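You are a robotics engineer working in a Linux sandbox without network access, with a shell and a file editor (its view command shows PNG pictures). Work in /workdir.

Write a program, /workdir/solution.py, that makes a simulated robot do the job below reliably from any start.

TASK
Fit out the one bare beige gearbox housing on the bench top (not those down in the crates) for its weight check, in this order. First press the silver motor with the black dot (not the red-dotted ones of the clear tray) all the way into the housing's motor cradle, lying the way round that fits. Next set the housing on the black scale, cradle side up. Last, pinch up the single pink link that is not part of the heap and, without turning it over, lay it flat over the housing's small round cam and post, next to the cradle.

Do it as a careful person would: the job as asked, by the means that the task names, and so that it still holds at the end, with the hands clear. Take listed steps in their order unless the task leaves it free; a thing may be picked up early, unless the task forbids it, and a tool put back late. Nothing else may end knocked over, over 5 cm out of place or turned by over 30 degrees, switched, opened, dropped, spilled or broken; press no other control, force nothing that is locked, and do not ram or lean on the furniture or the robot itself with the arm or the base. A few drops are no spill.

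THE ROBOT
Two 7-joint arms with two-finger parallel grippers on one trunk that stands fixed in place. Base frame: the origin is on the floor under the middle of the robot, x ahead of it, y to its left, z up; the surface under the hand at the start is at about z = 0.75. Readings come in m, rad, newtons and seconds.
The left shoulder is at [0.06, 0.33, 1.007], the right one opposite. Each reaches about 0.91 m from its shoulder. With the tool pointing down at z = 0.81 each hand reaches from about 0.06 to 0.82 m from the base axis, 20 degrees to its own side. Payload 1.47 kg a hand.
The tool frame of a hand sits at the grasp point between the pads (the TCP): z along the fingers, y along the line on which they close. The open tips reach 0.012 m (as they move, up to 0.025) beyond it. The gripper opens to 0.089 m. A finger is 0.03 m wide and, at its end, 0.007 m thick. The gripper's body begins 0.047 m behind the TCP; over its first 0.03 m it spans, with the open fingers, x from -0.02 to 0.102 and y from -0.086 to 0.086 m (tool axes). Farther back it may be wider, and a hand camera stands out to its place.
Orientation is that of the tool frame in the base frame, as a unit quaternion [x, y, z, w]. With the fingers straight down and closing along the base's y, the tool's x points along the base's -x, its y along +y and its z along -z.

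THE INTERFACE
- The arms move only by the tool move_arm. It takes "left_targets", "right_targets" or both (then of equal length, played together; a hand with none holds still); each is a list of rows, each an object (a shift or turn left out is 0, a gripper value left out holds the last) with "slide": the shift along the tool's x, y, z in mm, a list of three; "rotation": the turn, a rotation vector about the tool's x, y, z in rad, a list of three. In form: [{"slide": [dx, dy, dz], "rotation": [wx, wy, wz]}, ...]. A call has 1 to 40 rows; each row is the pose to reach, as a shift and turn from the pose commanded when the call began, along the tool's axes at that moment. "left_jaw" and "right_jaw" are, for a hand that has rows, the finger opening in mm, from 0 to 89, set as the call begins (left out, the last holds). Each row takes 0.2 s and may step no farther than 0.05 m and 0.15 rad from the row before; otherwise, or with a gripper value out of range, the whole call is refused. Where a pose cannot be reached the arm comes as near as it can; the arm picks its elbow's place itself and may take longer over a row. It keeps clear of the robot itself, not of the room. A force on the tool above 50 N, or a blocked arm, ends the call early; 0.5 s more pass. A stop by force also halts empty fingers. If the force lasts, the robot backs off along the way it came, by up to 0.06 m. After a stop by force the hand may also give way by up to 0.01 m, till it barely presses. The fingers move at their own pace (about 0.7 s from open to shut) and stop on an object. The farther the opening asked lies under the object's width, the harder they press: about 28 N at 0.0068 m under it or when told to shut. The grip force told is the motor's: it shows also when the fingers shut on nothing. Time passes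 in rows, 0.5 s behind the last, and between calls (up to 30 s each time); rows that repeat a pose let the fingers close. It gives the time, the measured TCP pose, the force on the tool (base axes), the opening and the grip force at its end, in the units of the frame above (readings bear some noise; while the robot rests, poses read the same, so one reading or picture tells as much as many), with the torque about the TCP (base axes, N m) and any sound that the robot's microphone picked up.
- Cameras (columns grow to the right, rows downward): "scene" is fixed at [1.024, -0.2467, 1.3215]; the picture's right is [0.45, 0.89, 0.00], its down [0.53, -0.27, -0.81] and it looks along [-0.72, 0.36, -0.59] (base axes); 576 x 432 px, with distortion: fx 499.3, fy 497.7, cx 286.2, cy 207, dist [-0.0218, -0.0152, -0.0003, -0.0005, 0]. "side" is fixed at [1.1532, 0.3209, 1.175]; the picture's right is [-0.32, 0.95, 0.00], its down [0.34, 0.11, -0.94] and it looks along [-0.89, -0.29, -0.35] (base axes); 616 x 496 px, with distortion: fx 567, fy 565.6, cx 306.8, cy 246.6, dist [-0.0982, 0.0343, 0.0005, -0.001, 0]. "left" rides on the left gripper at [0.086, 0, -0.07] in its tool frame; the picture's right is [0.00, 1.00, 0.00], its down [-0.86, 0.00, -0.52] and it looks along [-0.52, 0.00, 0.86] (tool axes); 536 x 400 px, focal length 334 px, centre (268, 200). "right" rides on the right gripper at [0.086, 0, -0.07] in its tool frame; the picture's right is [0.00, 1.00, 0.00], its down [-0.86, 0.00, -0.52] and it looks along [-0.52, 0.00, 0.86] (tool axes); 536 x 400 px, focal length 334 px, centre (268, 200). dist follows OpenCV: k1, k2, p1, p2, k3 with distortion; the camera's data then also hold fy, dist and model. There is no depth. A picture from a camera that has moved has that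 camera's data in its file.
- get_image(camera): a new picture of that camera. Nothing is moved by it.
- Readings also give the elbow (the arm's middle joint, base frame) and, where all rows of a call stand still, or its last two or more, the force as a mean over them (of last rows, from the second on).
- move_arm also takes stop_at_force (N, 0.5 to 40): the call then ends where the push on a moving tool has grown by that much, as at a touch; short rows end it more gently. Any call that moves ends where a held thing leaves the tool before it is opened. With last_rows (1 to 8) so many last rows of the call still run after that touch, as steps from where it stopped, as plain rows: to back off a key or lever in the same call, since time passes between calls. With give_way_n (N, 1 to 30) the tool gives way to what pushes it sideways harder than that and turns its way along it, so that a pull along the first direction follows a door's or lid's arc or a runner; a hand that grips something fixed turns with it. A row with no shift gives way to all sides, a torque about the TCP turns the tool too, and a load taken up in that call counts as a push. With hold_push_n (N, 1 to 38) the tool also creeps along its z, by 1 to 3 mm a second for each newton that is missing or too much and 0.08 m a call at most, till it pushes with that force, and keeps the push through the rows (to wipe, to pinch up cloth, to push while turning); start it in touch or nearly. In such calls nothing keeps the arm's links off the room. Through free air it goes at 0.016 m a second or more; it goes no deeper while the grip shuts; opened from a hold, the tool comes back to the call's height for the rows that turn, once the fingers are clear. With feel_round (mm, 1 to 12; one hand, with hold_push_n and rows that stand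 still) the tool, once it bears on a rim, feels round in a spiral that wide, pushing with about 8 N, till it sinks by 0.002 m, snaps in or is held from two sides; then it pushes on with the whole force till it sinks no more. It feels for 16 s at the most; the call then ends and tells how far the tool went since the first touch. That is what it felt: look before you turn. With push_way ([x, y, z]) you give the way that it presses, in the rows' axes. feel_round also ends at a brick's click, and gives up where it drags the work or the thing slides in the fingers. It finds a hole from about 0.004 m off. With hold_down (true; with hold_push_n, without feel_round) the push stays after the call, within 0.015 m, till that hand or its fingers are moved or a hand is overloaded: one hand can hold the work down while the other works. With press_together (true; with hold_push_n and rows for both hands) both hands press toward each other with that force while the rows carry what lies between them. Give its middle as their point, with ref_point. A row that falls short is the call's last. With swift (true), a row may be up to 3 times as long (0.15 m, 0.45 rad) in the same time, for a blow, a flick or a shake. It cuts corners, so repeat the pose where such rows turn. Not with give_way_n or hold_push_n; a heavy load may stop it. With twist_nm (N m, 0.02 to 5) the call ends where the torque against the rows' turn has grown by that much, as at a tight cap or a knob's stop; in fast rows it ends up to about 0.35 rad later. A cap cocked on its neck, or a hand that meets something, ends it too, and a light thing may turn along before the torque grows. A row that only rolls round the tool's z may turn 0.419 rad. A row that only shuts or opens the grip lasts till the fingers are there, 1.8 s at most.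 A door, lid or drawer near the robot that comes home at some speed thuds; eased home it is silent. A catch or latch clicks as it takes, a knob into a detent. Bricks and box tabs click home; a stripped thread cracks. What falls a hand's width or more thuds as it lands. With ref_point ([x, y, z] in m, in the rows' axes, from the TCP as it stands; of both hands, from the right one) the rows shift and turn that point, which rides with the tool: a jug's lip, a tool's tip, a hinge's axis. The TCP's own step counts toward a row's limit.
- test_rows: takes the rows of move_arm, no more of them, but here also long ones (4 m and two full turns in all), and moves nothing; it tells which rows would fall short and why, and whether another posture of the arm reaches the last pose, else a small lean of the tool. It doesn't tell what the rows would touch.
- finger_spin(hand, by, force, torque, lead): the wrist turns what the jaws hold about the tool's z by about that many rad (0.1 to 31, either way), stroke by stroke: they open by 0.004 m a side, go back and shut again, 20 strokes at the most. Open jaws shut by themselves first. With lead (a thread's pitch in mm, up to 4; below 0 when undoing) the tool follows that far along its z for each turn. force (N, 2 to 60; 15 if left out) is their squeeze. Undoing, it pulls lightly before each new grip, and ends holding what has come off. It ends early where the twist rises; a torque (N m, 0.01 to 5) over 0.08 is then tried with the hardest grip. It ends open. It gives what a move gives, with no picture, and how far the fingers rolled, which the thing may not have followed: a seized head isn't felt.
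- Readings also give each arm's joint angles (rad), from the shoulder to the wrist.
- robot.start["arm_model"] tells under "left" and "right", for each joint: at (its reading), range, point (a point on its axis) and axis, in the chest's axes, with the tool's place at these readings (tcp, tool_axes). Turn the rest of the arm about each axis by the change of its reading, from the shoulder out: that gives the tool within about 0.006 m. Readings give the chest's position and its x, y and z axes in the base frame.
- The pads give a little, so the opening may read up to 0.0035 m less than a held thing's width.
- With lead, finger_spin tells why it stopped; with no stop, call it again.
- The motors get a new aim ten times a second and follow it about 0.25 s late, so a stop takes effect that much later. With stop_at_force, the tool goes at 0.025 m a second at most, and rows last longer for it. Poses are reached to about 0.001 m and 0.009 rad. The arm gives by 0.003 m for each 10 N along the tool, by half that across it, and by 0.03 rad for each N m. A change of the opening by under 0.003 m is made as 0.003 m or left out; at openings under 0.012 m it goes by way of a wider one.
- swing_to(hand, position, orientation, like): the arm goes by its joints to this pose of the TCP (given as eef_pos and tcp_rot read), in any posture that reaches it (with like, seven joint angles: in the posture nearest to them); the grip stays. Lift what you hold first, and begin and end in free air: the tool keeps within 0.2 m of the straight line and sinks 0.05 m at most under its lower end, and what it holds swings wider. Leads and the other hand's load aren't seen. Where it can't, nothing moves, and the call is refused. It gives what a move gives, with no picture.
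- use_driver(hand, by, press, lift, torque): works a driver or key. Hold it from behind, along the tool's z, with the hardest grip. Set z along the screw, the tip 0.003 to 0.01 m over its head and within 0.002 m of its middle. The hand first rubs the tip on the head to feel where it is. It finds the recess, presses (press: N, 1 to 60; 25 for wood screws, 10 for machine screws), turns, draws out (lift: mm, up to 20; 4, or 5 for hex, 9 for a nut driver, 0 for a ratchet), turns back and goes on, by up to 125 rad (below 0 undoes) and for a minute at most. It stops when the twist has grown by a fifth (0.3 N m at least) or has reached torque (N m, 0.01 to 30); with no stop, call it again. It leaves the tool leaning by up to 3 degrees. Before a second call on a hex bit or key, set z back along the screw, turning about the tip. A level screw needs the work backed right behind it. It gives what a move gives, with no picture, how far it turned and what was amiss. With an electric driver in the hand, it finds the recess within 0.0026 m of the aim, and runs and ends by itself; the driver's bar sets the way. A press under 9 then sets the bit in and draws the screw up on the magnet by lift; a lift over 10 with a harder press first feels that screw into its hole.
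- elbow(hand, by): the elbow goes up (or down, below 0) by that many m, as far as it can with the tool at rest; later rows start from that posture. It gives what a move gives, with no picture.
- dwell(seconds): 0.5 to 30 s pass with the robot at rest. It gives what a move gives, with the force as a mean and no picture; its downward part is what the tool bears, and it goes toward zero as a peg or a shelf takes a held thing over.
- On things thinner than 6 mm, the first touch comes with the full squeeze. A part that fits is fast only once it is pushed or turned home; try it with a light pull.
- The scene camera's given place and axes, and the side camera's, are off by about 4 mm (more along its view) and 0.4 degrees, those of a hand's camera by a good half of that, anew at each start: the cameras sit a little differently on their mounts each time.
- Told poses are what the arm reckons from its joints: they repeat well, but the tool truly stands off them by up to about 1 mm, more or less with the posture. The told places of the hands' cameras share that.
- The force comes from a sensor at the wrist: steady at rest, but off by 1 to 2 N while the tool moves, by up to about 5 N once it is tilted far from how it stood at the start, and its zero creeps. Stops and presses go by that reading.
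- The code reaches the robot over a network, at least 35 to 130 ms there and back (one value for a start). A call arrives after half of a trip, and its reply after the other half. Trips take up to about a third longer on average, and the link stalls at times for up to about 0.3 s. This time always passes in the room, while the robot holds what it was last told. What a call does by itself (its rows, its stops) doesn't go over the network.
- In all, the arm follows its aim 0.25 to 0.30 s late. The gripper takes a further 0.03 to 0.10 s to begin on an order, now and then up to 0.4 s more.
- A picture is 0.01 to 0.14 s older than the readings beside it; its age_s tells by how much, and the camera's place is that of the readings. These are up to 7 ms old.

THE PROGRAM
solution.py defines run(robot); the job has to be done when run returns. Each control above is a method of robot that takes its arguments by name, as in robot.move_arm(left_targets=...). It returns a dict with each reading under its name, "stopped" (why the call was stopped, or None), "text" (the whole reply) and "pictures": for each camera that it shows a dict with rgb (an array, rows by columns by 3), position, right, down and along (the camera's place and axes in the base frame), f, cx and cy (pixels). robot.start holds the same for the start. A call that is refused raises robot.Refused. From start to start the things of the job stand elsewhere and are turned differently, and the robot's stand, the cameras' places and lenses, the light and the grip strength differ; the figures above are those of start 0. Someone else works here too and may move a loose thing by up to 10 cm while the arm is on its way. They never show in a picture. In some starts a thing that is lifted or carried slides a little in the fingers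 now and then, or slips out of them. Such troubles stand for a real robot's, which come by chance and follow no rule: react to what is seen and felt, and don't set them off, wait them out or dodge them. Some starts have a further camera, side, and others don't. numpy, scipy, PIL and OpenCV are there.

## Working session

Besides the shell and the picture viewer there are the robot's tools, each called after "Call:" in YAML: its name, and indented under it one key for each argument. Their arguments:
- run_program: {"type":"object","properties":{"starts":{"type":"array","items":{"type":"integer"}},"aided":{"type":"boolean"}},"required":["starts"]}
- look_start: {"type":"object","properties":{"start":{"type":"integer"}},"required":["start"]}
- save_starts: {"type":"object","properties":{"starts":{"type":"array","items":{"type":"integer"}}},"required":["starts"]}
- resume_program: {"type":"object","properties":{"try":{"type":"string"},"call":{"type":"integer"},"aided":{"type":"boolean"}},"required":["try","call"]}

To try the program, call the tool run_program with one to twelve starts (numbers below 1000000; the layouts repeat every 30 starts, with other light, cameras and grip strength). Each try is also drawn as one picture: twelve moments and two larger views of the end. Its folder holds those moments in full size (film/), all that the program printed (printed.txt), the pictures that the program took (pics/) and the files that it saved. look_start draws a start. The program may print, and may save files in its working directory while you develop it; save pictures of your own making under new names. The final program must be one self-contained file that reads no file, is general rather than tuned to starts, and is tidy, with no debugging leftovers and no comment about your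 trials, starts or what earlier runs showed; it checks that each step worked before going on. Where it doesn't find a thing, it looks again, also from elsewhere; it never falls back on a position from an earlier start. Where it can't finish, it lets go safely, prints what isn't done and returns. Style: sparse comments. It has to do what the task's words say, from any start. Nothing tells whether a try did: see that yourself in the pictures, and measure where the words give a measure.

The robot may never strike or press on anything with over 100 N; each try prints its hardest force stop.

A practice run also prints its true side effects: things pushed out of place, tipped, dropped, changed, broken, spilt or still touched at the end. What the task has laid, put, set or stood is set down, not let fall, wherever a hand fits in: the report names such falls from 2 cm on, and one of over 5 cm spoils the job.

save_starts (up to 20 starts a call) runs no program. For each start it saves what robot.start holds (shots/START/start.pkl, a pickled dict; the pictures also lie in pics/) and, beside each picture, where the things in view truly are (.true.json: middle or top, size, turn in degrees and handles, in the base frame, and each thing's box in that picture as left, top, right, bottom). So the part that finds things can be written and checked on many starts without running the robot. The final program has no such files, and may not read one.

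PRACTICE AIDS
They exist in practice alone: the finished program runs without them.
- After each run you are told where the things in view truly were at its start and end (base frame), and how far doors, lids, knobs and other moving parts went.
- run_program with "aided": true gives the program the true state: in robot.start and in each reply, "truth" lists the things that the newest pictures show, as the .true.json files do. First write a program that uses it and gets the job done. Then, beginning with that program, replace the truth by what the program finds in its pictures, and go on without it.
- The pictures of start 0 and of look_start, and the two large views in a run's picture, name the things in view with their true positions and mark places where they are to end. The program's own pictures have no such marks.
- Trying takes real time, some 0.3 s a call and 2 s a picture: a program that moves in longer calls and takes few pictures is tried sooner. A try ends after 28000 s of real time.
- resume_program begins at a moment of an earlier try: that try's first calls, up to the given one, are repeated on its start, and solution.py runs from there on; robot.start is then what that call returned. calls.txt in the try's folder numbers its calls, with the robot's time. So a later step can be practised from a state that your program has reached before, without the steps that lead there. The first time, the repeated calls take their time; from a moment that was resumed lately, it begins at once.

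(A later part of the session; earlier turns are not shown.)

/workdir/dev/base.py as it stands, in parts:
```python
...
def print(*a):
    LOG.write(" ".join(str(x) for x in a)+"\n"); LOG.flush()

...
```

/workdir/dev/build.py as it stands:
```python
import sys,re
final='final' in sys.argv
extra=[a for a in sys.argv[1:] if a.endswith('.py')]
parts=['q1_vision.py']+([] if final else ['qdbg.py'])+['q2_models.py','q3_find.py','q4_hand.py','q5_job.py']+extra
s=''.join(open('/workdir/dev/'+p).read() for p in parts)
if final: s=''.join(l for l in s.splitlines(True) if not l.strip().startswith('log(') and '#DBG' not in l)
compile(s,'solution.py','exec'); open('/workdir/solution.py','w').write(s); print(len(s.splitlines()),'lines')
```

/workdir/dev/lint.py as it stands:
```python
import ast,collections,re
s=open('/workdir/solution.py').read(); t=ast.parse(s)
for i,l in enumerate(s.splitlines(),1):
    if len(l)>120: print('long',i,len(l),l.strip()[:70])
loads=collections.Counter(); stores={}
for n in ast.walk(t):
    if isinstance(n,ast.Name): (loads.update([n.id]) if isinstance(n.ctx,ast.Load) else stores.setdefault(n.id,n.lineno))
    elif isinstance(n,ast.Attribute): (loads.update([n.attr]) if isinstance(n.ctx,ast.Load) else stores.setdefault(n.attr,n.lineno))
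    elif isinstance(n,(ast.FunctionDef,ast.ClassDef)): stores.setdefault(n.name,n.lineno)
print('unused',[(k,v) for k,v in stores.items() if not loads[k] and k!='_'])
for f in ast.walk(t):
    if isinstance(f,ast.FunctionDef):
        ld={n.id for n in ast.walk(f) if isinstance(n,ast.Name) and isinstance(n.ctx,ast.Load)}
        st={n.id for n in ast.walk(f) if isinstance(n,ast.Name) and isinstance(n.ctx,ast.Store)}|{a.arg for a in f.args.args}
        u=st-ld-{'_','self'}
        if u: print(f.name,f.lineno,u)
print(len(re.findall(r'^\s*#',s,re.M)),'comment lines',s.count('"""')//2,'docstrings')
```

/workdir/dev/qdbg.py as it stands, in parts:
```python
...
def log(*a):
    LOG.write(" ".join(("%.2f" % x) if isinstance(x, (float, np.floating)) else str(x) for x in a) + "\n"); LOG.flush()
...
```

Call:
run_program:
  starts: [110,111,112,113,114,115,116,117,118,119,120,121]

```text
start 110: the program ran to its end; ended at 263 s after 199 calls; force stops 0; side effects: none; picture: runs/056_start110/film.png
truly, at the start (base frame, m): bare housing middle [0.348, 0.082, 0.761], turned 72.0 degrees; parts scale pan top [0.577, -0.17, 0.768], turned 90.0 degrees; crank link middle [0.447, -0.09, 0.752], turned 82.0 degrees; cam and post top [0.337, 0.101, 0.765], turned 72.0 degrees; parts scale middle [0.595, -0.17, 0.759], turned 90.0 degrees; rubber stamp middle [0.65, -0.32, 0.789], turned -180.0 degrees; parts scale tare button middle [0.681, -0.115, 0.769], slid to -0.0 (shut 0.0, open 0.002); contact arm middle [0.806, -0.2, 0.826], turned to 100.0 degrees (shut -4.0, open 100.0); ink pad middle [0.575, -0.425, 0.758], turned 90.0 degrees; reject dish middle [0.54, 0.035, 0.762], turned 90.0 degrees; count key middle [0.768, -0.094, 0.768],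 slid to -0.0 (shut 0.0, open 0.002); piece counter middle [0.75, -0.085, 0.759], turned 90.0 degrees; zero key middle [0.768, -0.07, 0.768], slid to -0.0 (shut 0.0, open 0.002); marker pen middle [0.61, 0.03, 0.759], turned 102.0 degrees; motor tester middle [0.85, -0.17, 0.781], turned 90.0 degrees; black-dotted motor middle [0.443, -0.02, 0.757], turned 90.0 degrees
truly, at the end (base frame, m): bare housing middle [0.576, -0.17, 0.779], turned 180.0 degrees; parts scale pan top [0.577, -0.17, 0.768], turned 90.0 degrees; crank link middle [0.563, -0.186, 0.785], turned 179.0 degrees; cam and post top [0.562, -0.185, 0.783], turned 180.0 degrees; black-dotted motor middle [0.592, -0.206, 0.777], turned 180.0 degrees; parts scale middle [0.595, -0.17, 0.759], turned 90.0 degrees; parts scale tare button middle [0.681, -0.115, 0.769], slid to -0.0 (shut 0.0, open 0.002); rubber stamp middle [0.65, -0.32, 0.789], turned -180.0 degrees; piece counter middle [0.75, -0.085, 0.759], turned 90.0 degrees; contact arm middle [0.806, -0.2, 0.826], turned to 100.0 degrees (shut -4.0, open 100.0); count key middle [0.768, -0.094, 0.768], slid to -0.0 (shut 0.0, open 0.002); marker pen middle [0.61, 0.03, 0.759], turned 102.0 degrees; reject dish middle [0.54, 0.035, 0.762], turned 90.0 degrees; zero key middle [0.768, -0.07, 0.768], slid to -0.0 (shut 0.0, open 0.002); toy motor middle [0.727, 0.007, 0.772], turned 92.0 degrees; toy motor middle [0.726, 0.032, 0.772], turned 93.0 degrees
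truly, parts that move: parts scale tare button slides from 0 (shut) to 2 (open) mm: -0 at the start, -0 to -0 on the way, -0 at the end; contact arm turns from -4 (shut) to 100 (open) degrees: 100 at the start, 100 to 100 on the way, 100 at the end; count key slides from 0 (shut) to 2 (open) mm: -0 at the start, -0 to -0 on the way, -0 at the end; zero key slides from 0 (shut) to 2 (open) mm: -0 at the start, -0 to -0 on the way, -0 at the end
Trying again: the motor left the fingers
Trying again: the motor shifted in the fingers

start 111: the program ran to its end; ended at 276 s after 272 calls; force stops 0; side effects: none; picture: runs/056_start111/film.png
truly, at the start (base frame, m): bare housing middle [0.427, 0.103, 0.761], turned 70.0 degrees; parts scale pan top [0.627, -0.12, 0.768], turned 90.0 degrees; crank link middle [0.414, -0.025, 0.752], turned -150.0 degrees; cam and post top [0.417, 0.122, 0.765], turned 70.0 degrees; reject dish middle [0.59, 0.085, 0.762], turned 90.0 degrees; marker pen middle [0.66, 0.08, 0.759], turned 102.0 degrees; black-dotted motor middle [0.493, 0.03, 0.757], turned 90.0 degrees; toy motor middle [0.775, 0.132, 0.772], turned 92.0 degrees; toy motor middle [0.775, 0.107, 0.772], turned 91.0 degrees; toy motor middle [0.776, 0.082, 0.772], turned 93.0 degrees; toy motor middle [0.817, 0.158, 0.772], turned 91.0 degrees; toy motor middle [0.777, 0.057, 0.772], turned 92.0 degrees; toy motor middle [0.818, 0.133, 0.772], turned 92.0 degrees; toy motor middle [0.818, 0.108, 0.772], turned 91.0 degrees; toy motor middle [0.819, 0.083, 0.772], turned 93.0 degrees; blister tray middle [0.839, 0.121, 0.771], turned 92.0 degrees
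truly, at the end (base frame, m): bare housing middle [0.627, -0.118, 0.779], turned -180.0 degrees; parts scale pan top [0.627, -0.12, 0.768], turned 90.0 degrees; crank link middle [0.613, -0.135, 0.785], turned -179.0 degrees; cam and post top [0.612, -0.134, 0.783], turned -180.0 degrees; black-dotted motor middle [0.642, -0.154, 0.777], turned -180.0 degrees; parts scale middle [0.645, -0.12, 0.759], turned 90.0 degrees; parts scale tare button middle [0.731, -0.065, 0.769], slid to -0.0 (shut 0.0, open 0.002); rubber stamp middle [0.7, -0.27, 0.789], turned -180.0 degrees; piece counter middle [0.8, -0.035, 0.759], turned 90.0 degrees; contact arm middle [0.856, -0.15, 0.826], turned to 100.0 degrees (shut -4.0, open 100.0); count key middle [0.818, -0.044, 0.768], slid to -0.0 (shut 0.0, open 0.002); marker pen middle [0.66, 0.08, 0.759], turned 102.0 degrees; reject dish middle [0.59, 0.085, 0.762], turned 90.0 degrees; zero key middle [0.818, -0.02, 0.768], slid to -0.0 (shut 0.0, open 0.002); toy motor middle [0.777, 0.057, 0.772], turned 92.0 degrees; toy motor middle [0.776, 0.082, 0.772], turned 93.0 degrees
truly, parts that move: parts scale tare button slides from 0 (shut) to 2 (open) mm: -0 at the start, -0 to -0 on the way, -0 at the end; contact arm turns from -4 (shut) to 100 (open) degrees: 100 at the start, 100 to 100 on the way, 100 at the end; count key slides from 0 (shut) to 2 (open) mm: -0 at the start, -0 to -0 on the way, -0 at the end; zero key slides from 0 (shut) to 2 (open) mm: -0 at the start, -0 to -0 on the way, -0 at the end

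start 112: the program ran to its end; ended at 273 s after 214 calls; force stops 0; side effects: none; picture: runs/056_start112/film.png
truly, at the start (base frame, m): bare housing middle [0.368, 0.184, 0.761], turned 106.0 degrees; parts scale pan top [0.577, -0.17, 0.768], turned 90.0 degrees; crank link middle [0.403, -0.113, 0.752], turned 116.0 degrees; cam and post top [0.349, 0.194, 0.765], turned 106.0 degrees; black-dotted motor middle [0.443, -0.02, 0.757], turned 90.0 degrees; parts scale middle [0.595, -0.17, 0.759], turned 90.0 degrees; reject dish middle [0.54, 0.035, 0.762], turned 90.0 degrees; parts scale tare button middle [0.681, -0.115, 0.769], slid to -0.0 (shut 0.0, open 0.002); rubber stamp middle [0.65, -0.32, 0.789], turned -180.0 degrees; marker pen middle [0.61, 0.03, 0.759], turned 102.0 degrees; motor cover middle [0.682, 0.451, 0.756], turned 165.0 degrees; toy motor middle [0.725, 0.082, 0.772], turned 92.0 degrees; toy motor middle [0.725, 0.056, 0.772], turned 91.0 degrees; toy motor middle [0.767, 0.108, 0.772], turned 91.0 degrees; motor cover middle [0.7, 0.508, 0.756], turned 107.0 degrees; ink pad middle [0.575, -0.425, 0.758], turned 90.0 degrees
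truly, at the end (base frame, m): bare housing middle [0.578, -0.169, 0.779], turned -180.0 degrees; parts scale pan top [0.577, -0.17, 0.768], turned 90.0 degrees; crank link middle [0.564, -0.185, 0.785], turned -180.0 degrees; cam and post top [0.563, -0.184, 0.783], turned -180.0 degrees; black-dotted motor middle [0.593, -0.205, 0.777], turned -180.0 degrees; parts scale middle [0.595, -0.17, 0.759], turned 90.0 degrees; parts scale tare button middle [0.681, -0.115, 0.769], slid to -0.0 (shut 0.0, open 0.002); rubber stamp middle [0.65, -0.32, 0.789], turned -180.0 degrees; piece counter middle [0.75, -0.085, 0.759], turned 90.0 degrees; contact arm middle [0.806, -0.2, 0.826], turned to 100.0 degrees (shut -4.0, open 100.0); count key middle [0.768, -0.094, 0.768], slid to -0.0 (shut 0.0, open 0.002); marker pen middle [0.61, 0.03, 0.759], turned 102.0 degrees; reject dish middle [0.54, 0.035, 0.762], turned 90.0 degrees; zero key middle [0.768, -0.07, 0.768], slid to -0.0 (shut 0.0, open 0.002); toy motor middle [0.727, 0.007, 0.772], turned 92.0 degrees; toy motor middle [0.726, 0.032, 0.772], turned 93.0 degrees
truly, parts that move: parts scale tare button slides from 0 (shut) to 2 (open) mm: -0 at the start, -0 to -0 on the way, -0 at the end; contact arm turns from -4 (shut) to 100 (open) degrees: 100 at the start, 100 to 100 on the way, 100 at the end; count key slides from 0 (shut) to 2 (open) mm: -0 at the start, -0 to -0 on the way, -0 at the end; zero key slides from 0 (shut) to 2 (open) mm: -0 at the start, -0 to -0 on the way, -0 at the end
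Trying again: the housing shifted in the fingers
Trying again: the link shifted in the fingers

start 113: the program ran to its end; ended at 283 s after 242 calls; force stops 0; side effects: none; picture: runs/056_start113/film.png
truly, at the start (base frame, m): bare housing middle [0.349, 0.211, 0.761], turned 162.0 degrees; parts scale pan top [0.577, -0.17, 0.768], turned 90.0 degrees; crank link middle [0.34, -0.103, 0.752], turned -77.0 degrees; cam and post top [0.331, 0.201, 0.765], turned 162.0 degrees; black-dotted motor middle [0.443, -0.02, 0.757], turned 90.0 degrees; parts scale middle [0.595, -0.17, 0.759], turned 90.0 degrees; reject dish middle [0.54, 0.035, 0.762], turned 90.0 degrees; marker pen middle [0.61, 0.03, 0.759], turned 102.0 degrees; parts scale tare button middle [0.681, -0.115, 0.769], slid to -0.0 (shut 0.0, open 0.002); rubber stamp middle [0.65, -0.32, 0.789], turned -180.0 degrees; toy motor middle [0.727, 0.006, 0.772], turned 91.0 degrees; toy motor middle [0.726, 0.031, 0.772], turned 92.0 degrees; piece counter middle [0.75, -0.085, 0.759], turned 90.0 degrees; toy motor middle [0.725, 0.056, 0.772], turned 91.0 degrees; count key middle [0.768, -0.094, 0.768], slid to -0.0 (shut 0.0, open 0.002); zero key middle [0.768, -0.07, 0.768], slid to -0.0 (shut 0.0, open 0.002)
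truly, at the end (base frame, m): bare housing middle [0.577, -0.17, 0.779], turned -180.0 degrees; parts scale pan top [0.577, -0.17, 0.768], turned 90.0 degrees; crank link middle [0.564, -0.186, 0.785], turned -179.0 degrees; cam and post top [0.563, -0.185, 0.783], turned -180.0 degrees; black-dotted motor middle [0.593, -0.206, 0.777], turned -180.0 degrees; parts scale middle [0.595, -0.17, 0.759], turned 90.0 degrees; parts scale tare button middle [0.681, -0.115, 0.769], slid to -0.0 (shut 0.0, open 0.002); rubber stamp middle [0.65, -0.32, 0.789], turned -180.0 degrees; piece counter middle [0.75, -0.085, 0.759], turned 90.0 degrees; contact arm middle [0.806, -0.2, 0.826], turned to 100.0 degrees (shut -4.0, open 100.0); count key middle [0.768, -0.094, 0.768], slid to -0.0 (shut 0.0, open 0.002); marker pen middle [0.61, 0.03, 0.759], turned 102.0 degrees; reject dish middle [0.54, 0.035, 0.762], turned 90.0 degrees; zero key middle [0.768, -0.07, 0.768], slid to -0.0 (shut 0.0, open 0.002); toy motor middle [0.727, 0.006, 0.772], turned 91.0 degrees; toy motor middle [0.726, 0.031, 0.772], turned 92.0 degrees
truly, parts that move: parts scale tare button slides from 0 (shut) to 2 (open) mm: -0 at the start, -0 to -0 on the way, -0 at the end; count key slides from 0 (shut) to 2 (open) mm: -0 at the start, -0 to -0 on the way, -0 at the end; zero key slides from 0 (shut) to 2 (open) mm: -0 at the start, -0 to -0 on the way, -0 at the end; contact arm turns from -4 (shut) to 100 (open) degrees: 100 at the start, 100 to 100 on the way, 100 at the end
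Trying again: the link shifted in the fingers

start 114: the program ran to its end; ended at 228 s after 177 calls; force stops 0; side effects: none; picture: runs/056_start114/film.png
truly, at the start (base frame, m): bare housing middle [0.29, 0.141, 0.761], turned 29.0 degrees; parts scale pan top [0.577, -0.12, 0.768], turned 90.0 degrees; crank link middle [0.436, -0.104, 0.752], turned -55.0 degrees; cam and post top [0.295, 0.162, 0.765], turned 29.0 degrees; reject dish middle [0.54, 0.085, 0.762], turned 90.0 degrees; marker pen middle [0.61, 0.08, 0.759], turned 102.0 degrees; black-dotted motor middle [0.443, 0.03, 0.757], turned 90.0 degrees; toy motor middle [0.725, 0.131, 0.772], turned 92.0 degrees; toy motor middle [0.725, 0.106, 0.772], turned 91.0 degrees; parts scale middle [0.595, -0.12, 0.759], turned 90.0 degrees; toy motor middle [0.726, 0.081, 0.772], turned 92.0 degrees; toy motor middle [0.767, 0.157, 0.772], turned 90.0 degrees; toy motor middle [0.727, 0.056, 0.772], turned 91.0 degrees; toy motor middle [0.768, 0.132, 0.772], turned 92.0 degrees; toy motor middle [0.768, 0.107, 0.772], turned 91.0 degrees; toy motor middle [0.769, 0.082, 0.772], turned 92.0 degrees
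truly, at the end (base frame, m): bare housing middle [0.576, -0.121, 0.779], turned -180.0 degrees; parts scale pan top [0.577, -0.12, 0.768], turned 90.0 degrees; crank link middle [0.563, -0.137, 0.785], turned 180.0 degrees; cam and post top [0.562, -0.136, 0.783], turned -180.0 degrees; black-dotted motor middle [0.592, -0.157, 0.777], turned -180.0 degrees; parts scale middle [0.595, -0.12, 0.759], turned 90.0 degrees; parts scale tare button middle [0.681, -0.065, 0.769], slid to -0.0 (shut 0.0, open 0.002); rubber stamp middle [0.65, -0.27, 0.789], turned -180.0 degrees; piece counter middle [0.75, -0.035, 0.759], turned 90.0 degrees; contact arm middle [0.806, -0.15, 0.826], turned to 100.0 degrees (shut -4.0, open 100.0); count key middle [0.768, -0.044, 0.768], slid to -0.0 (shut 0.0, open 0.002); marker pen middle [0.61, 0.08, 0.759], turned 102.0 degrees; reject dish middle [0.54, 0.085, 0.762], turned 90.0 degrees; zero key middle [0.768, -0.02, 0.768], slid to -0.0 (shut 0.0, open 0.002); toy motor middle [0.727, 0.056, 0.772], turned 91.0 degrees; toy motor middle [0.726, 0.081, 0.772], turned 92.0 degrees
truly, parts that move: parts scale tare button slides from 0 (shut) to 2 (open) mm: -0 at the start, -0 to -0 on the way, -0 at the end; contact arm turns from -4 (shut) to 100 (open) degrees: 100 at the start, 100 to 100 on the way, 100 at the end; count key slides from 0 (shut) to 2 (open) mm: -0 at the start, -0 to -0 on the way, -0 at the end; zero key slides from 0 (shut) to 2 (open) mm: -0 at the start, -0 to -0 on the way, -0 at the end

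start 115: the program ran to its end; ended at 258 s after 210 calls; force stops 0; side effects: none; picture: runs/056_start115/film.png
truly, at the start (base frame, m): bare housing middle [0.452, 0.192, 0.761], turned 2.0 degrees; parts scale pan top [0.577, -0.07, 0.768], turned 90.0 degrees; crank link middle [0.414, 0.032, 0.752], turned -145.0 degrees; cam and post top [0.467, 0.208, 0.765], turned 2.0 degrees; parts scale middle [0.595, -0.07, 0.759], turned 90.0 degrees; rubber stamp middle [0.65, -0.22, 0.789], turned -180.0 degrees; parts scale tare button middle [0.681, -0.015, 0.769], slid to -0.0 (shut 0.0, open 0.002); contact arm middle [0.806, -0.1, 0.826], turned to 100.0 degrees (shut -4.0, open 100.0); black-dotted motor middle [0.443, 0.08, 0.757], turned 90.0 degrees; piece counter middle [0.75, 0.015, 0.759], turned 90.0 degrees; count key middle [0.768, 0.006, 0.768], slid to -0.0 (shut 0.0, open 0.002); reject dish middle [0.54, 0.135, 0.762], turned 90.0 degrees; marker pen middle [0.61, 0.13, 0.759], turned 102.0 degrees; ink pad middle [0.575, -0.325, 0.758], turned 90.0 degrees; zero key middle [0.768, 0.03, 0.768], slid to -0.0 (shut 0.0, open 0.002); toy motor middle [0.727, 0.107, 0.772], turned 92.0 degrees
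truly, at the end (base frame, m): bare housing middle [0.577, -0.069, 0.779], turned -180.0 degrees; parts scale pan top [0.577, -0.07, 0.768], turned 90.0 degrees; crank link middle [0.563, -0.085, 0.785], turned -180.0 degrees; cam and post top [0.562, -0.084, 0.783], turned -180.0 degrees; black-dotted motor middle [0.592, -0.105, 0.777], turned -180.0 degrees; parts scale middle [0.595, -0.07, 0.759], turned 90.0 degrees; parts scale tare button middle [0.681, -0.015, 0.769], slid to -0.0 (shut 0.0, open 0.002); rubber stamp middle [0.65, -0.22, 0.789], turned -180.0 degrees; piece counter middle [0.75, 0.015, 0.759], turned 90.0 degrees; contact arm middle [0.806, -0.1, 0.826], turned to 100.0 degrees (shut -4.0, open 100.0); count key middle [0.768, 0.006, 0.768], slid to -0.0 (shut 0.0, open 0.002); marker pen middle [0.61, 0.13, 0.759], turned 102.0 degrees; reject dish middle [0.54, 0.135, 0.762], turned 90.0 degrees; toy motor middle [0.727, 0.107, 0.772], turned 92.0 degrees; toy motor middle [0.726, 0.132, 0.772], turned 93.0 degrees; toy motor middle [0.77, 0.108, 0.772], turned 92.0 degrees
truly, parts that move: parts scale tare button slides from 0 (shut) to 2 (open) mm: -0 at the start, -0 to -0 on the way, -0 at the end; contact arm turns from -4 (shut) to 100 (open) degrees: 100 at the start, 100 to 100 on the way, 100 at the end; count key slides from 0 (shut) to 2 (open) mm: -0 at the start, -0 to -0 on the way, -0 at the end; zero key slides from 0 (shut) to 2 (open) mm: -0 at the start, -0 to -0 on the way, -0 at the end

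start 116: the program ran to its end; ended at 332 s after 274 calls; force stops 0; side effects: none; picture: runs/056_start116/film.png
truly, at the start (base frame, m): bare housing middle [0.379, 0.21, 0.761], turned -149.0 degrees; parts scale pan top [0.577, -0.12, 0.768], turned 90.0 degrees; crank link middle [0.34, -0.1, 0.752], turned -42.0 degrees; cam and post top [0.375, 0.189, 0.765], turned -149.0 degrees; reject dish middle [0.54, 0.085, 0.762], turned 90.0 degrees; black-dotted motor middle [0.443, 0.03, 0.757], turned 90.0 degrees; marker pen middle [0.61, 0.08, 0.759], turned 102.0 degrees; parts scale middle [0.595, -0.12, 0.759], turned 90.0 degrees; toy motor middle [0.725, 0.132, 0.772], turned 92.0 degrees; toy motor middle [0.725, 0.106, 0.772], turned 91.0 degrees; toy motor middle [0.726, 0.082, 0.772], turned 93.0 degrees; rubber stamp middle [0.65, -0.27, 0.789], turned -180.0 degrees; toy motor middle [0.767, 0.158, 0.772], turned 91.0 degrees; toy motor middle [0.727, 0.057, 0.772], turned 92.0 degrees; toy motor middle [0.768, 0.133, 0.772], turned 92.0 degrees; parts scale tare button middle [0.681, -0.065, 0.769], slid to -0.0 (shut 0.0, open 0.002)
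truly, at the end (base frame, m): bare housing middle [0.578, -0.119, 0.779], turned -180.0 degrees; parts scale pan top [0.577, -0.12, 0.768], turned 90.0 degrees; crank link middle [0.564, -0.136, 0.785], turned -179.0 degrees; cam and post top [0.563, -0.135, 0.783], turned -180.0 degrees; black-dotted motor middle [0.594, -0.155, 0.777], turned -180.0 degrees; parts scale middle [0.595, -0.12, 0.759], turned 90.0 degrees; parts scale tare button middle [0.681, -0.065, 0.769], slid to -0.0 (shut 0.0, open 0.002); rubber stamp middle [0.65, -0.27, 0.789], turned -180.0 degrees; piece counter middle [0.75, -0.035, 0.759], turned 90.0 degrees; contact arm middle [0.806, -0.15, 0.826], turned to 100.0 degrees (shut -4.0, open 100.0); count key middle [0.768, -0.044, 0.768], slid to -0.0 (shut 0.0, open 0.002); marker pen middle [0.61, 0.08, 0.759], turned 102.0 degrees; reject dish middle [0.54, 0.085, 0.762], turned 90.0 degrees; zero key middle [0.768, -0.02, 0.768], slid to -0.0 (shut 0.0, open 0.002); toy motor middle [0.727, 0.057, 0.772], turned 92.0 degrees; toy motor middle [0.726, 0.082, 0.772], turned 93.0 degrees
truly, parts that move: parts scale tare button slides from 0 (shut) to 2 (open) mm: -0 at the start, -0 to -0 on the way, -0 at the end; contact arm turns from -4 (shut) to 100 (open) degrees: 100 at the start, 100 to 100 on the way, 100 at the end; count key slides from 0 (shut) to 2 (open) mm: -0 at the start, -0 to -0 on the way, -0 at the end; zero key slides from 0 (shut) to 2 (open) mm: -0 at the start, -0 to -0 on the way, -0 at the end
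Trying again: the housing left the fingers
Trying again: the link shifted in the fingers

start 117: the program ran to its end; ended at 275 s after 193 calls; force stops 0; side effects: none; picture: runs/056_start117/film.png
truly, at the start (base frame, m): bare housing middle [0.398, 0.239, 0.761], turned 70.0 degrees; parts scale pan top [0.627, -0.07, 0.768], turned 90.0 degrees; crank link middle [0.451, -0.024, 0.752], turned 54.0 degrees; cam and post top [0.388, 0.258, 0.765], turned 70.0 degrees; black-dotted motor middle [0.493, 0.08, 0.757], turned 90.0 degrees; reject dish middle [0.59, 0.135, 0.762], turned 90.0 degrees; parts scale middle [0.645, -0.07, 0.759], turned 90.0 degrees; marker pen middle [0.66, 0.13, 0.759], turned 102.0 degrees; toy motor middle [0.775, 0.181, 0.772], turned 92.0 degrees; rubber stamp middle [0.7, -0.22, 0.789], turned -180.0 degrees; toy motor middle [0.775, 0.156, 0.772], turned 91.0 degrees; toy motor middle [0.817, 0.207, 0.772], turned 90.0 degrees; toy motor middle [0.776, 0.131, 0.772], turned 92.0 degrees; parts scale tare button middle [0.731, -0.015, 0.769], slid to -0.0 (shut 0.0, open 0.002); ink pad middle [0.625, -0.325, 0.758], turned 90.0 degrees; toy motor middle [0.818, 0.182, 0.772], turned 92.0 degrees
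truly, at the end (base frame, m): bare housing middle [0.628, -0.068, 0.779], turned -180.0 degrees; parts scale pan top [0.627, -0.07, 0.768], turned 90.0 degrees; crank link middle [0.615, -0.085, 0.785], turned -180.0 degrees; cam and post top [0.614, -0.084, 0.783], turned -180.0 degrees; black-dotted motor middle [0.644, -0.104, 0.777], turned -180.0 degrees; parts scale middle [0.645, -0.07, 0.759], turned 90.0 degrees; parts scale tare button middle [0.731, -0.015, 0.769], slid to -0.0 (shut 0.0, open 0.002); rubber stamp middle [0.7, -0.22, 0.789], turned -180.0 degrees; piece counter middle [0.8, 0.015, 0.759], turned 90.0 degrees; contact arm middle [0.856, -0.1, 0.826], turned to 100.0 degrees (shut -4.0, open 100.0); count key middle [0.818, 0.006, 0.768], slid to -0.0 (shut 0.0, open 0.002); marker pen middle [0.66, 0.13, 0.759], turned 102.0 degrees; reject dish middle [0.59, 0.135, 0.762], turned 90.0 degrees; zero key middle [0.818, 0.03, 0.768], slid to -0.0 (shut 0.0, open 0.002); toy motor middle [0.777, 0.106, 0.772], turned 91.0 degrees; toy motor middle [0.776, 0.131, 0.772], turned 92.0 degrees
truly, parts that move: parts scale tare button slides from 0 (shut) to 2 (open) mm: -0 at the start, -0 to -0 on the way, -0 at the end; contact arm turns from -4 (shut) to 100 (open) degrees: 100 at the start, 100 to 100 on the way, 100 at the end; count key slides from 0 (shut) to 2 (open) mm: -0 at the start, -0 to -0 on the way, -0 at the end; zero key slides from 0 (shut) to 2 (open) mm: -0 at the start, -0 to -0 on the way, -0 at the end
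Trying again: the motor shifted in the fingers
Trying again: the link shifted in the fingers

start 118: the program ran to its end; ended at 339 s after 273 calls; force stops 0; side effects: none; picture: runs/056_start118/film.png
truly, at the start (base frame, m): bare housing middle [0.383, 0.295, 0.761], turned 4.0 degrees; parts scale pan top [0.627, -0.07, 0.768], turned 90.0 degrees; crank link middle [0.471, -0.008, 0.752], turned -144.0 degrees; cam and post top [0.397, 0.312, 0.765], turned 4.0 degrees; black-dotted motor middle [0.493, 0.08, 0.757], turned 90.0 degrees; parts scale middle [0.645, -0.07, 0.759], turned 90.0 degrees; washer-head screw middle [0.633, 0.619, 0.756], turned -8.0 degrees; washer-head screw middle [0.663, 0.623, 0.756], turned -152.0 degrees; motor cover middle [0.732, 0.55, 0.756], turned 165.0 degrees; rubber stamp middle [0.7, -0.22, 0.789], turned -180.0 degrees; washer-head screw middle [0.651, 0.662, 0.756], turned -102.0 degrees; washer-head screw middle [0.634, 0.677, 0.756], turned 148.0 degrees; washer-head screw middle [0.671, 0.654, 0.756], turned 2.0 degrees; reject dish middle [0.59, 0.135, 0.762], turned 90.0 degrees; screw tray middle [0.665, 0.675, 0.758], turned 93.0 degrees; washer-head screw middle [0.667, 0.678, 0.756], turned -132.0 degrees
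truly, at the end (base frame, m): bare housing middle [0.629, -0.07, 0.779], turned -180.0 degrees; parts scale pan top [0.627, -0.07, 0.768], turned 90.0 degrees; crank link middle [0.615, -0.086, 0.785], turned -180.0 degrees; cam and post top [0.614, -0.085, 0.783], turned -180.0 degrees; black-dotted motor middle [0.644, -0.106, 0.777], turned -179.0 degrees; parts scale middle [0.645, -0.07, 0.759], turned 90.0 degrees; parts scale tare button middle [0.731, -0.015, 0.769], slid to -0.0 (shut 0.0, open 0.002); rubber stamp middle [0.7, -0.22, 0.789], turned -180.0 degrees; piece counter middle [0.8, 0.015, 0.759], turned 90.0 degrees; contact arm middle [0.856, -0.1, 0.826], turned to 100.0 degrees (shut -4.0, open 100.0); count key middle [0.818, 0.006, 0.768], slid to -0.0 (shut 0.0, open 0.002); marker pen middle [0.66, 0.13, 0.759], turned 102.0 degrees; zero key middle [0.818, 0.03, 0.768], slid to -0.0 (shut 0.0, open 0.002); reject dish middle [0.59, 0.135, 0.762], turned 90.0 degrees; toy motor middle [0.777, 0.106, 0.772], turned 91.0 degrees; toy motor middle [0.776, 0.131, 0.772], turned 92.0 degrees
truly, parts that move: parts scale tare button slides from 0 (shut) to 2 (open) mm: -0 at the start, -0 to -0 on the way, -0 at the end; contact arm turns from -4 (shut) to 100 (open) degrees: 100 at the start, 100 to 100 on the way, 100 at the end; count key slides from 0 (shut) to 2 (open) mm: -0 at the start, -0 to -0 on the way, -0 at the end; zero key slides from 0 (shut) to 2 (open) mm: -0 at the start, -0 to -0 on the way, -0 at the end
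Trying again: the housing shifted in the fingers
Trying again: the link left the fingers

start 119: the program ran to its end; ended at 261 s after 200 calls; force stops 0; side effects: none; picture: runs/056_start119/film.png
truly, at the start (base frame, m): bare housing middle [0.336, 0.095, 0.761], turned -12.0 degrees; parts scale pan top [0.577, -0.12, 0.768], turned 90.0 degrees; crank link middle [0.393, -0.042, 0.752], turned 101.0 degrees; cam and post top [0.353, 0.107, 0.765], turned -12.0 degrees; reject dish middle [0.54, 0.085, 0.762], turned 90.0 degrees; marker pen middle [0.61, 0.08, 0.759], turned 102.0 degrees; black-dotted motor middle [0.443, 0.03, 0.757], turned 90.0 degrees; parts scale middle [0.595, -0.12, 0.759], turned 90.0 degrees; toy motor middle [0.725, 0.132, 0.772], turned 92.0 degrees; toy motor middle [0.725, 0.106, 0.772], turned 91.0 degrees; toy motor middle [0.726, 0.082, 0.772], turned 93.0 degrees; toy motor middle [0.767, 0.158, 0.772], turned 91.0 degrees; rubber stamp middle [0.65, -0.27, 0.789], turned -180.0 degrees; toy motor middle [0.727, 0.057, 0.772], turned 92.0 degrees; toy motor middle [0.768, 0.133, 0.772], turned 92.0 degrees; parts scale tare button middle [0.681, -0.065, 0.769], slid to -0.0 (shut 0.0, open 0.002)
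truly, at the end (base frame, m): bare housing middle [0.577, -0.12, 0.779], turned 180.0 degrees; parts scale pan top [0.577, -0.12, 0.768], turned 90.0 degrees; crank link middle [0.563, -0.137, 0.785], turned 179.0 degrees; cam and post top [0.562, -0.136, 0.783], turned 180.0 degrees; black-dotted motor middle [0.593, -0.156, 0.777], turned 180.0 degrees; parts scale middle [0.595, -0.12, 0.759], turned 90.0 degrees; parts scale tare button middle [0.681, -0.065, 0.769], slid to -0.0 (shut 0.0, open 0.002); rubber stamp middle [0.65, -0.27, 0.789], turned -180.0 degrees; piece counter middle [0.75, -0.035, 0.759], turned 90.0 degrees; contact arm middle [0.806, -0.15, 0.826], turned to 100.0 degrees (shut -4.0, open 100.0); count key middle [0.768, -0.044, 0.768], slid to -0.0 (shut 0.0, open 0.002); marker pen middle [0.61, 0.08, 0.759], turned 102.0 degrees; zero key middle [0.768, -0.02, 0.768], slid to -0.0 (shut 0.0, open 0.002); reject dish middle [0.54, 0.085, 0.762], turned 90.0 degrees; toy motor middle [0.727, 0.057, 0.772], turned 92.0 degrees; toy motor middle [0.726, 0.082, 0.772], turned 93.0 degrees
truly, parts that move: parts scale tare button slides from 0 (shut) to 2 (open) mm: -0 at the start, -0 to -0 on the way, -0 at the end; contact arm turns from -4 (shut) to 100 (open) degrees: 100 at the start, 100 to 100 on the way, 100 at the end; count key slides from 0 (shut) to 2 (open) mm: -0 at the start, -0 to -0 on the way, -0 at the end; zero key slides from 0 (shut) to 2 (open) mm: -0 at the start, -0 to -0 on the way, -0 at the end
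Trying again: the housing shifted in the fingers

start 120: the program ran to its end; ended at 248 s after 226 calls; force stops 0; side effects: none; picture: runs/056_start120/film.png
truly, at the start (base frame, m): bare housing middle [0.428, 0.337, 0.761], turned 81.0 degrees; parts scale pan top [0.577, -0.07, 0.768], turned 90.0 degrees; crank link middle [0.36, 0.056, 0.752], turned -154.0 degrees; cam and post top [0.415, 0.354, 0.765], turned 81.0 degrees; black-dotted motor middle [0.443, 0.08, 0.757], turned 90.0 degrees; parts scale middle [0.595, -0.07, 0.759], turned 90.0 degrees; reject dish middle [0.54, 0.135, 0.762], turned 90.0 degrees; parts scale tare button middle [0.681, -0.015, 0.769], slid to -0.0 (shut 0.0, open 0.002); marker pen middle [0.61, 0.13, 0.759], turned 102.0 degrees; rubber stamp middle [0.65, -0.22, 0.789], turned -180.0 degrees; motor cover middle [0.682, 0.551, 0.756], turned 165.0 degrees; toy motor middle [0.727, 0.107, 0.772], turned 92.0 degrees; piece counter middle [0.75, 0.015, 0.759], turned 90.0 degrees; toy motor middle [0.726, 0.132, 0.772], turned 93.0 degrees; count key middle [0.768, 0.006, 0.768], slid to -0.0 (shut 0.0, open 0.002); zero key middle [0.768, 0.03, 0.768], slid to -0.0 (shut 0.0, open 0.002)
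truly, at the end (base frame, m): bare housing middle [0.577, -0.069, 0.779], turned 180.0 degrees; parts scale pan top [0.577, -0.07, 0.768], turned 90.0 degrees; crank link middle [0.563, -0.086, 0.785], turned 180.0 degrees; cam and post top [0.562, -0.085, 0.783], turned 180.0 degrees; black-dotted motor middle [0.592, -0.105, 0.777], turned 180.0 degrees; parts scale middle [0.595, -0.07, 0.759], turned 90.0 degrees; parts scale tare button middle [0.681, -0.015, 0.769], slid to -0.0 (shut 0.0, open 0.002); rubber stamp middle [0.65, -0.22, 0.789], turned -180.0 degrees; piece counter middle [0.75, 0.015, 0.759], turned 90.0 degrees; contact arm middle [0.806, -0.1, 0.826], turned to 100.0 degrees (shut -4.0, open 100.0); count key middle [0.768, 0.006, 0.768], slid to -0.0 (shut 0.0, open 0.002); marker pen middle [0.61, 0.13, 0.759], turned 102.0 degrees; reject dish middle [0.54, 0.135, 0.762], turned 90.0 degrees; zero key middle [0.768, 0.03, 0.768], slid to -0.0 (shut 0.0, open 0.002); toy motor middle [0.727, 0.107, 0.772], turned 92.0 degrees; toy motor middle [0.726, 0.132, 0.772], turned 93.0 degrees
truly, parts that move: parts scale tare button slides from 0 (shut) to 2 (open) mm: -0 at the start, -0 to -0 on the way, -0 at the end; count key slides from 0 (shut) to 2 (open) mm: -0 at the start, -0 to -0 on the way, -0 at the end; zero key slides from 0 (shut) to 2 (open) mm: -0 at the start, -0 to -0 on the way, -0 at the end; contact arm turns from -4 (shut) to 100 (open) degrees: 100 at the start, 100 to 100 on the way, 100 at the end

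start 121: the program ran to its end; ended at 257 s after 178 calls; force stops 0; side effects: none; picture: runs/056_start121/film.png
truly, at the start (base frame, m): bare housing middle [0.368, 0.207, 0.761], turned 62.0 degrees; parts scale pan top [0.577, -0.12, 0.768], turned 90.0 degrees; crank link middle [0.414, -0.104, 0.752], turned -56.0 degrees; cam and post top [0.362, 0.227, 0.765], turned 62.0 degrees; black-dotted motor middle [0.443, 0.03, 0.757], turned 90.0 degrees; parts scale middle [0.595, -0.12, 0.759], turned 90.0 degrees; reject dish middle [0.54, 0.085, 0.762], turned 90.0 degrees; parts scale tare button middle [0.681, -0.065, 0.769], slid to -0.0 (shut 0.0, open 0.002); marker pen middle [0.61, 0.08, 0.759], turned 102.0 degrees; rubber stamp middle [0.65, -0.27, 0.789], turned -180.0 degrees; toy motor middle [0.727, 0.056, 0.772], turned 91.0 degrees; piece counter middle [0.75, -0.035, 0.759], turned 90.0 degrees; ink pad middle [0.575, -0.375, 0.758], turned 90.0 degrees; count key middle [0.768, -0.044, 0.768], slid to -0.0 (shut 0.0, open 0.002); contact arm middle [0.806, -0.15, 0.826], turned to 100.0 degrees (shut -4.0, open 100.0); toy motor middle [0.726, 0.081, 0.772], turned 92.0 degrees
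truly, at the end (base frame, m): bare housing middle [0.577, -0.12, 0.779], turned -180.0 degrees; parts scale pan top [0.577, -0.12, 0.768], turned 90.0 degrees; crank link middle [0.563, -0.137, 0.785], turned -179.0 degrees; cam and post top [0.562, -0.136, 0.783], turned -180.0 degrees; black-dotted motor middle [0.593, -0.156, 0.777], turned -179.0 degrees; parts scale middle [0.595, -0.12, 0.759], turned 90.0 degrees; parts scale tare button middle [0.681, -0.065, 0.769], slid to -0.0 (shut 0.0, open 0.002); rubber stamp middle [0.65, -0.27, 0.789], turned -180.0 degrees; piece counter middle [0.75, -0.035, 0.759], turned 90.0 degrees; contact arm middle [0.806, -0.15, 0.826], turned to 100.0 degrees (shut -4.0, open 100.0); count key middle [0.768, -0.044, 0.768], slid to -0.0 (shut 0.0, open 0.002); marker pen middle [0.61, 0.08, 0.759], turned 102.0 degrees; reject dish middle [0.54, 0.085, 0.762], turned 90.0 degrees; zero key middle [0.768, -0.02, 0.768], slid to -0.0 (shut 0.0, open 0.002); toy motor middle [0.727, 0.056, 0.772], turned 91.0 degrees; toy motor middle [0.726, 0.081, 0.772], turned 92.0 degrees
truly, parts that move: parts scale tare button slides from 0 (shut) to 2 (open) mm: -0 at the start, -0 to -0 on the way, -0 at the end; count key slides from 0 (shut) to 2 (open) mm: -0 at the start, -0 to -0 on the way, -0 at the end; contact arm turns from -4 (shut) to 100 (open) degrees: 100 at the start, 100 to 100 on the way, 100 at the end; zero key slides from 0 (shut) to 2 (open) mm: -0 at the start, -0 to -0 on the way, -0 at the end
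```

```bash
cd /workdir/dev; cat > t16.py <<'E'
import glob,re,sys,numpy as np
num=lambda s:[float(x) for x in re.findall(r'-?\d+\.?\d*',s)]
for d in sorted(glob.glob('../runs/'+sys.argv[1])):
    cur=None;ins=[];out=[];sh=0
    for l in open(d+'/log.txt'):
        if l.startswith('RES picked'): cur=l.split()[2]; ins=[]; sh=0
        if l.startswith('RES ins '): ins.append(num(l)+['CAUGHT' in l])
        if 'SHOVED' in l: sh+=1
        if 'TROUBLE' in l: out.append('T:'+l[12:].strip()[4:20]+('@%d'%len(ins) if ins else '')); ins=[]
        if l.startswith('RES seated? motor') and ins:
            a=np.array(ins); out.append('%s n%d c%d s%d (%.2f %.2f %.2f)'%(cur,len(a),a[:,7].sum(),sh,a[-1,0],a[-1,1],a[-1,5])); ins=[]
    print(d[12:],' | '.join(out))
E
python t16.py '056_*'
```

```text
start110 T:motor left the f | T:motor shifted in | motor n9 c0 s0 (0.04 -0.08 0.34) | link n17 c1 s0 (-0.07 0.12 0.17)
start111 motor n11 c0 s0 (-0.05 0.15 0.01) | link n70 c7 s0 (0.07 -0.59 -0.09)
start112 motor n10 c0 s0 (0.11 0.00 -0.29) | T:housing shifted  | T:link shifted in  | link n22 c2 s0 (-0.11 0.15 0.27)
start113 motor n10 c0 s0 (0.03 0.02 -0.22) | T:link shifted in  | link n43 c5 s0 (0.18 -0.08 -0.20)
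start114 motor n10 c0 s0 (-0.06 0.09 -0.13) | link n18 c1 s0 (0.13 -0.24 0.02)
start115 motor n15 c0 s1 (-0.39 0.06 -0.19) | link n31 c3 s0 (-0.02 -0.17 0.07)
start116 motor n10 c0 s0 (0.15 -0.13 -0.65) | T:housing left the | T:link shifted in  | link n41 c5 s0 (-0.00 -0.14 0.41)
start117 T:motor shifted in | motor n7 c0 s0 (0.10 0.11 0.17) | T:link shifted in  | link n10 c0 s0 (-0.01 0.05 -0.33)
start118 motor n7 c0 s0 (-0.30 0.05 0.22) | T:housing shifted  | T:link left the fi | link n47 c4 s0 (0.15 -0.35 0.98)
start119 motor n7 c0 s0 (-0.03 0.10 0.28) | T:housing shifted  | link n23 c2 s0 (-0.01 0.18 -0.30)
start120 motor n25 c2 s0 (-0.12 0.17 -0.04) | link n29 c2 s0 (0.01 -0.02 -0.27)
start121 motor n8 c0 s0 (-0.05 0.12 0.25) | link n18 c1 s0 (0.05 -0.06 -0.18)
```

```bash
cd /workdir/dev; python build.py final; python lint.py; wc /workdir/solution.py; grep -n "log(" /workdir/solution.py | head; grep -n "#" /workdir/solution.py | head -60
```

```text
1434 lines
unused [('__init__', 139)]
sweep 448 {'score'}
genuine 522 {'pose', 'view'}
spot 574 {'levels'}
signs 604 {'light'}
spot 644 {'levels'}
14 comment lines 72 docstrings
 1434  8530 68630 /workdir/solution.py
576:        luma = np.log(view.channels[LUMA].clip(5))
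98:# ---------------------------------------------------------------- edge models
183:# ---------------------------------------------------------------- pictures
333:# ---------------------------------------------------------------- the parts
357:# Housing: origin at its foot, y towards the cradle end. Link: x from the small ring to the oval one.
358:# Motor: origin under its middle, y towards the end cap. Scale: under the pan, x towards the display.
414:# ---------------------------------------------------------------- finding things
673:# ---------------------------------------------------------------- the bench and the hands
926:# ---------------------------------------------------------------- the job
1072:            # The finger tips have to bear on the surface, or they ride over the thin link.
1194:        # Keeping to one hand keeps the rolls going the same way round.
1214:        # Tilted sideways rather than towards its shoulder, the hand keeps the forearm off the bench.
1271:            # Errors of depth lie along the line of sight; they show when the part catches on the rim.
1282:                # It shoves the housing aside as it goes in, and would jam.
1361:        # Nearly shut, the fingers stand across the motor's top, clear of the boss beside it.
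```

```bash
cd /workdir/dev; cat build.py; cat lint.py
```

```text
import sys,re
final='final' in sys.argv
extra=[a for a in sys.argv[1:] if a.endswith('.py')]
parts=['q1_vision.py']+([] if final else ['qdbg.py'])+['q2_models.py','q3_find.py','q4_hand.py','q5_job.py']+extra
s=''.join(open('/workdir/dev/'+p).read() for p in parts)
if final: s=''.join(l for l in s.splitlines(True) if not l.strip().startswith('log(') and '#DBG' not in l)
compile(s,'solution.py','exec'); open('/workdir/solution.py','w').write(s); print(len(s.splitlines()),'lines')
import ast,collections,re
s=open('/workdir/solution.py').read(); t=ast.parse(s)
for i,l in enumerate(s.splitlines(),1):
    if len(l)>120: print('long',i,len(l),l.strip()[:70])
loads=collections.Counter(); stores={}
for n in ast.walk(t):
    if isinstance(n,ast.Name): (loads.update([n.id]) if isinstance(n.ctx,ast.Load) else stores.setdefault(n.id,n.lineno))
    elif isinstance(n,ast.Attribute): (loads.update([n.attr]) if isinstance(n.ctx,ast.Load) else stores.setdefault(n.attr,n.lineno))
    elif isinstance(n,(ast.FunctionDef,ast.ClassDef)): stores.setdefault(n.name,n.lineno)
print('unused',[(k,v) for k,v in stores.items() if not loads[k] and k!='_'])
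for f in ast.walk(t):
    if isinstance(f,ast.FunctionDef):
        ld={n.id for n in ast.walk(f) if isinstance(n,ast.Name) and isinstance(n.ctx,ast.Load)}
        st={n.id for n in ast.walk(f) if isinstance(n,ast.Name) and isinstance(n.ctx,ast.Store)}|{a.arg for a in f.args.args}
        u=st-ld-{'_','self'}
        if u: print(f.name,f.lineno,u)
print(len(re.findall(r'^\s*#',s,re.M)),'comment lines',s.count('"""')//2,'docstrings')
```

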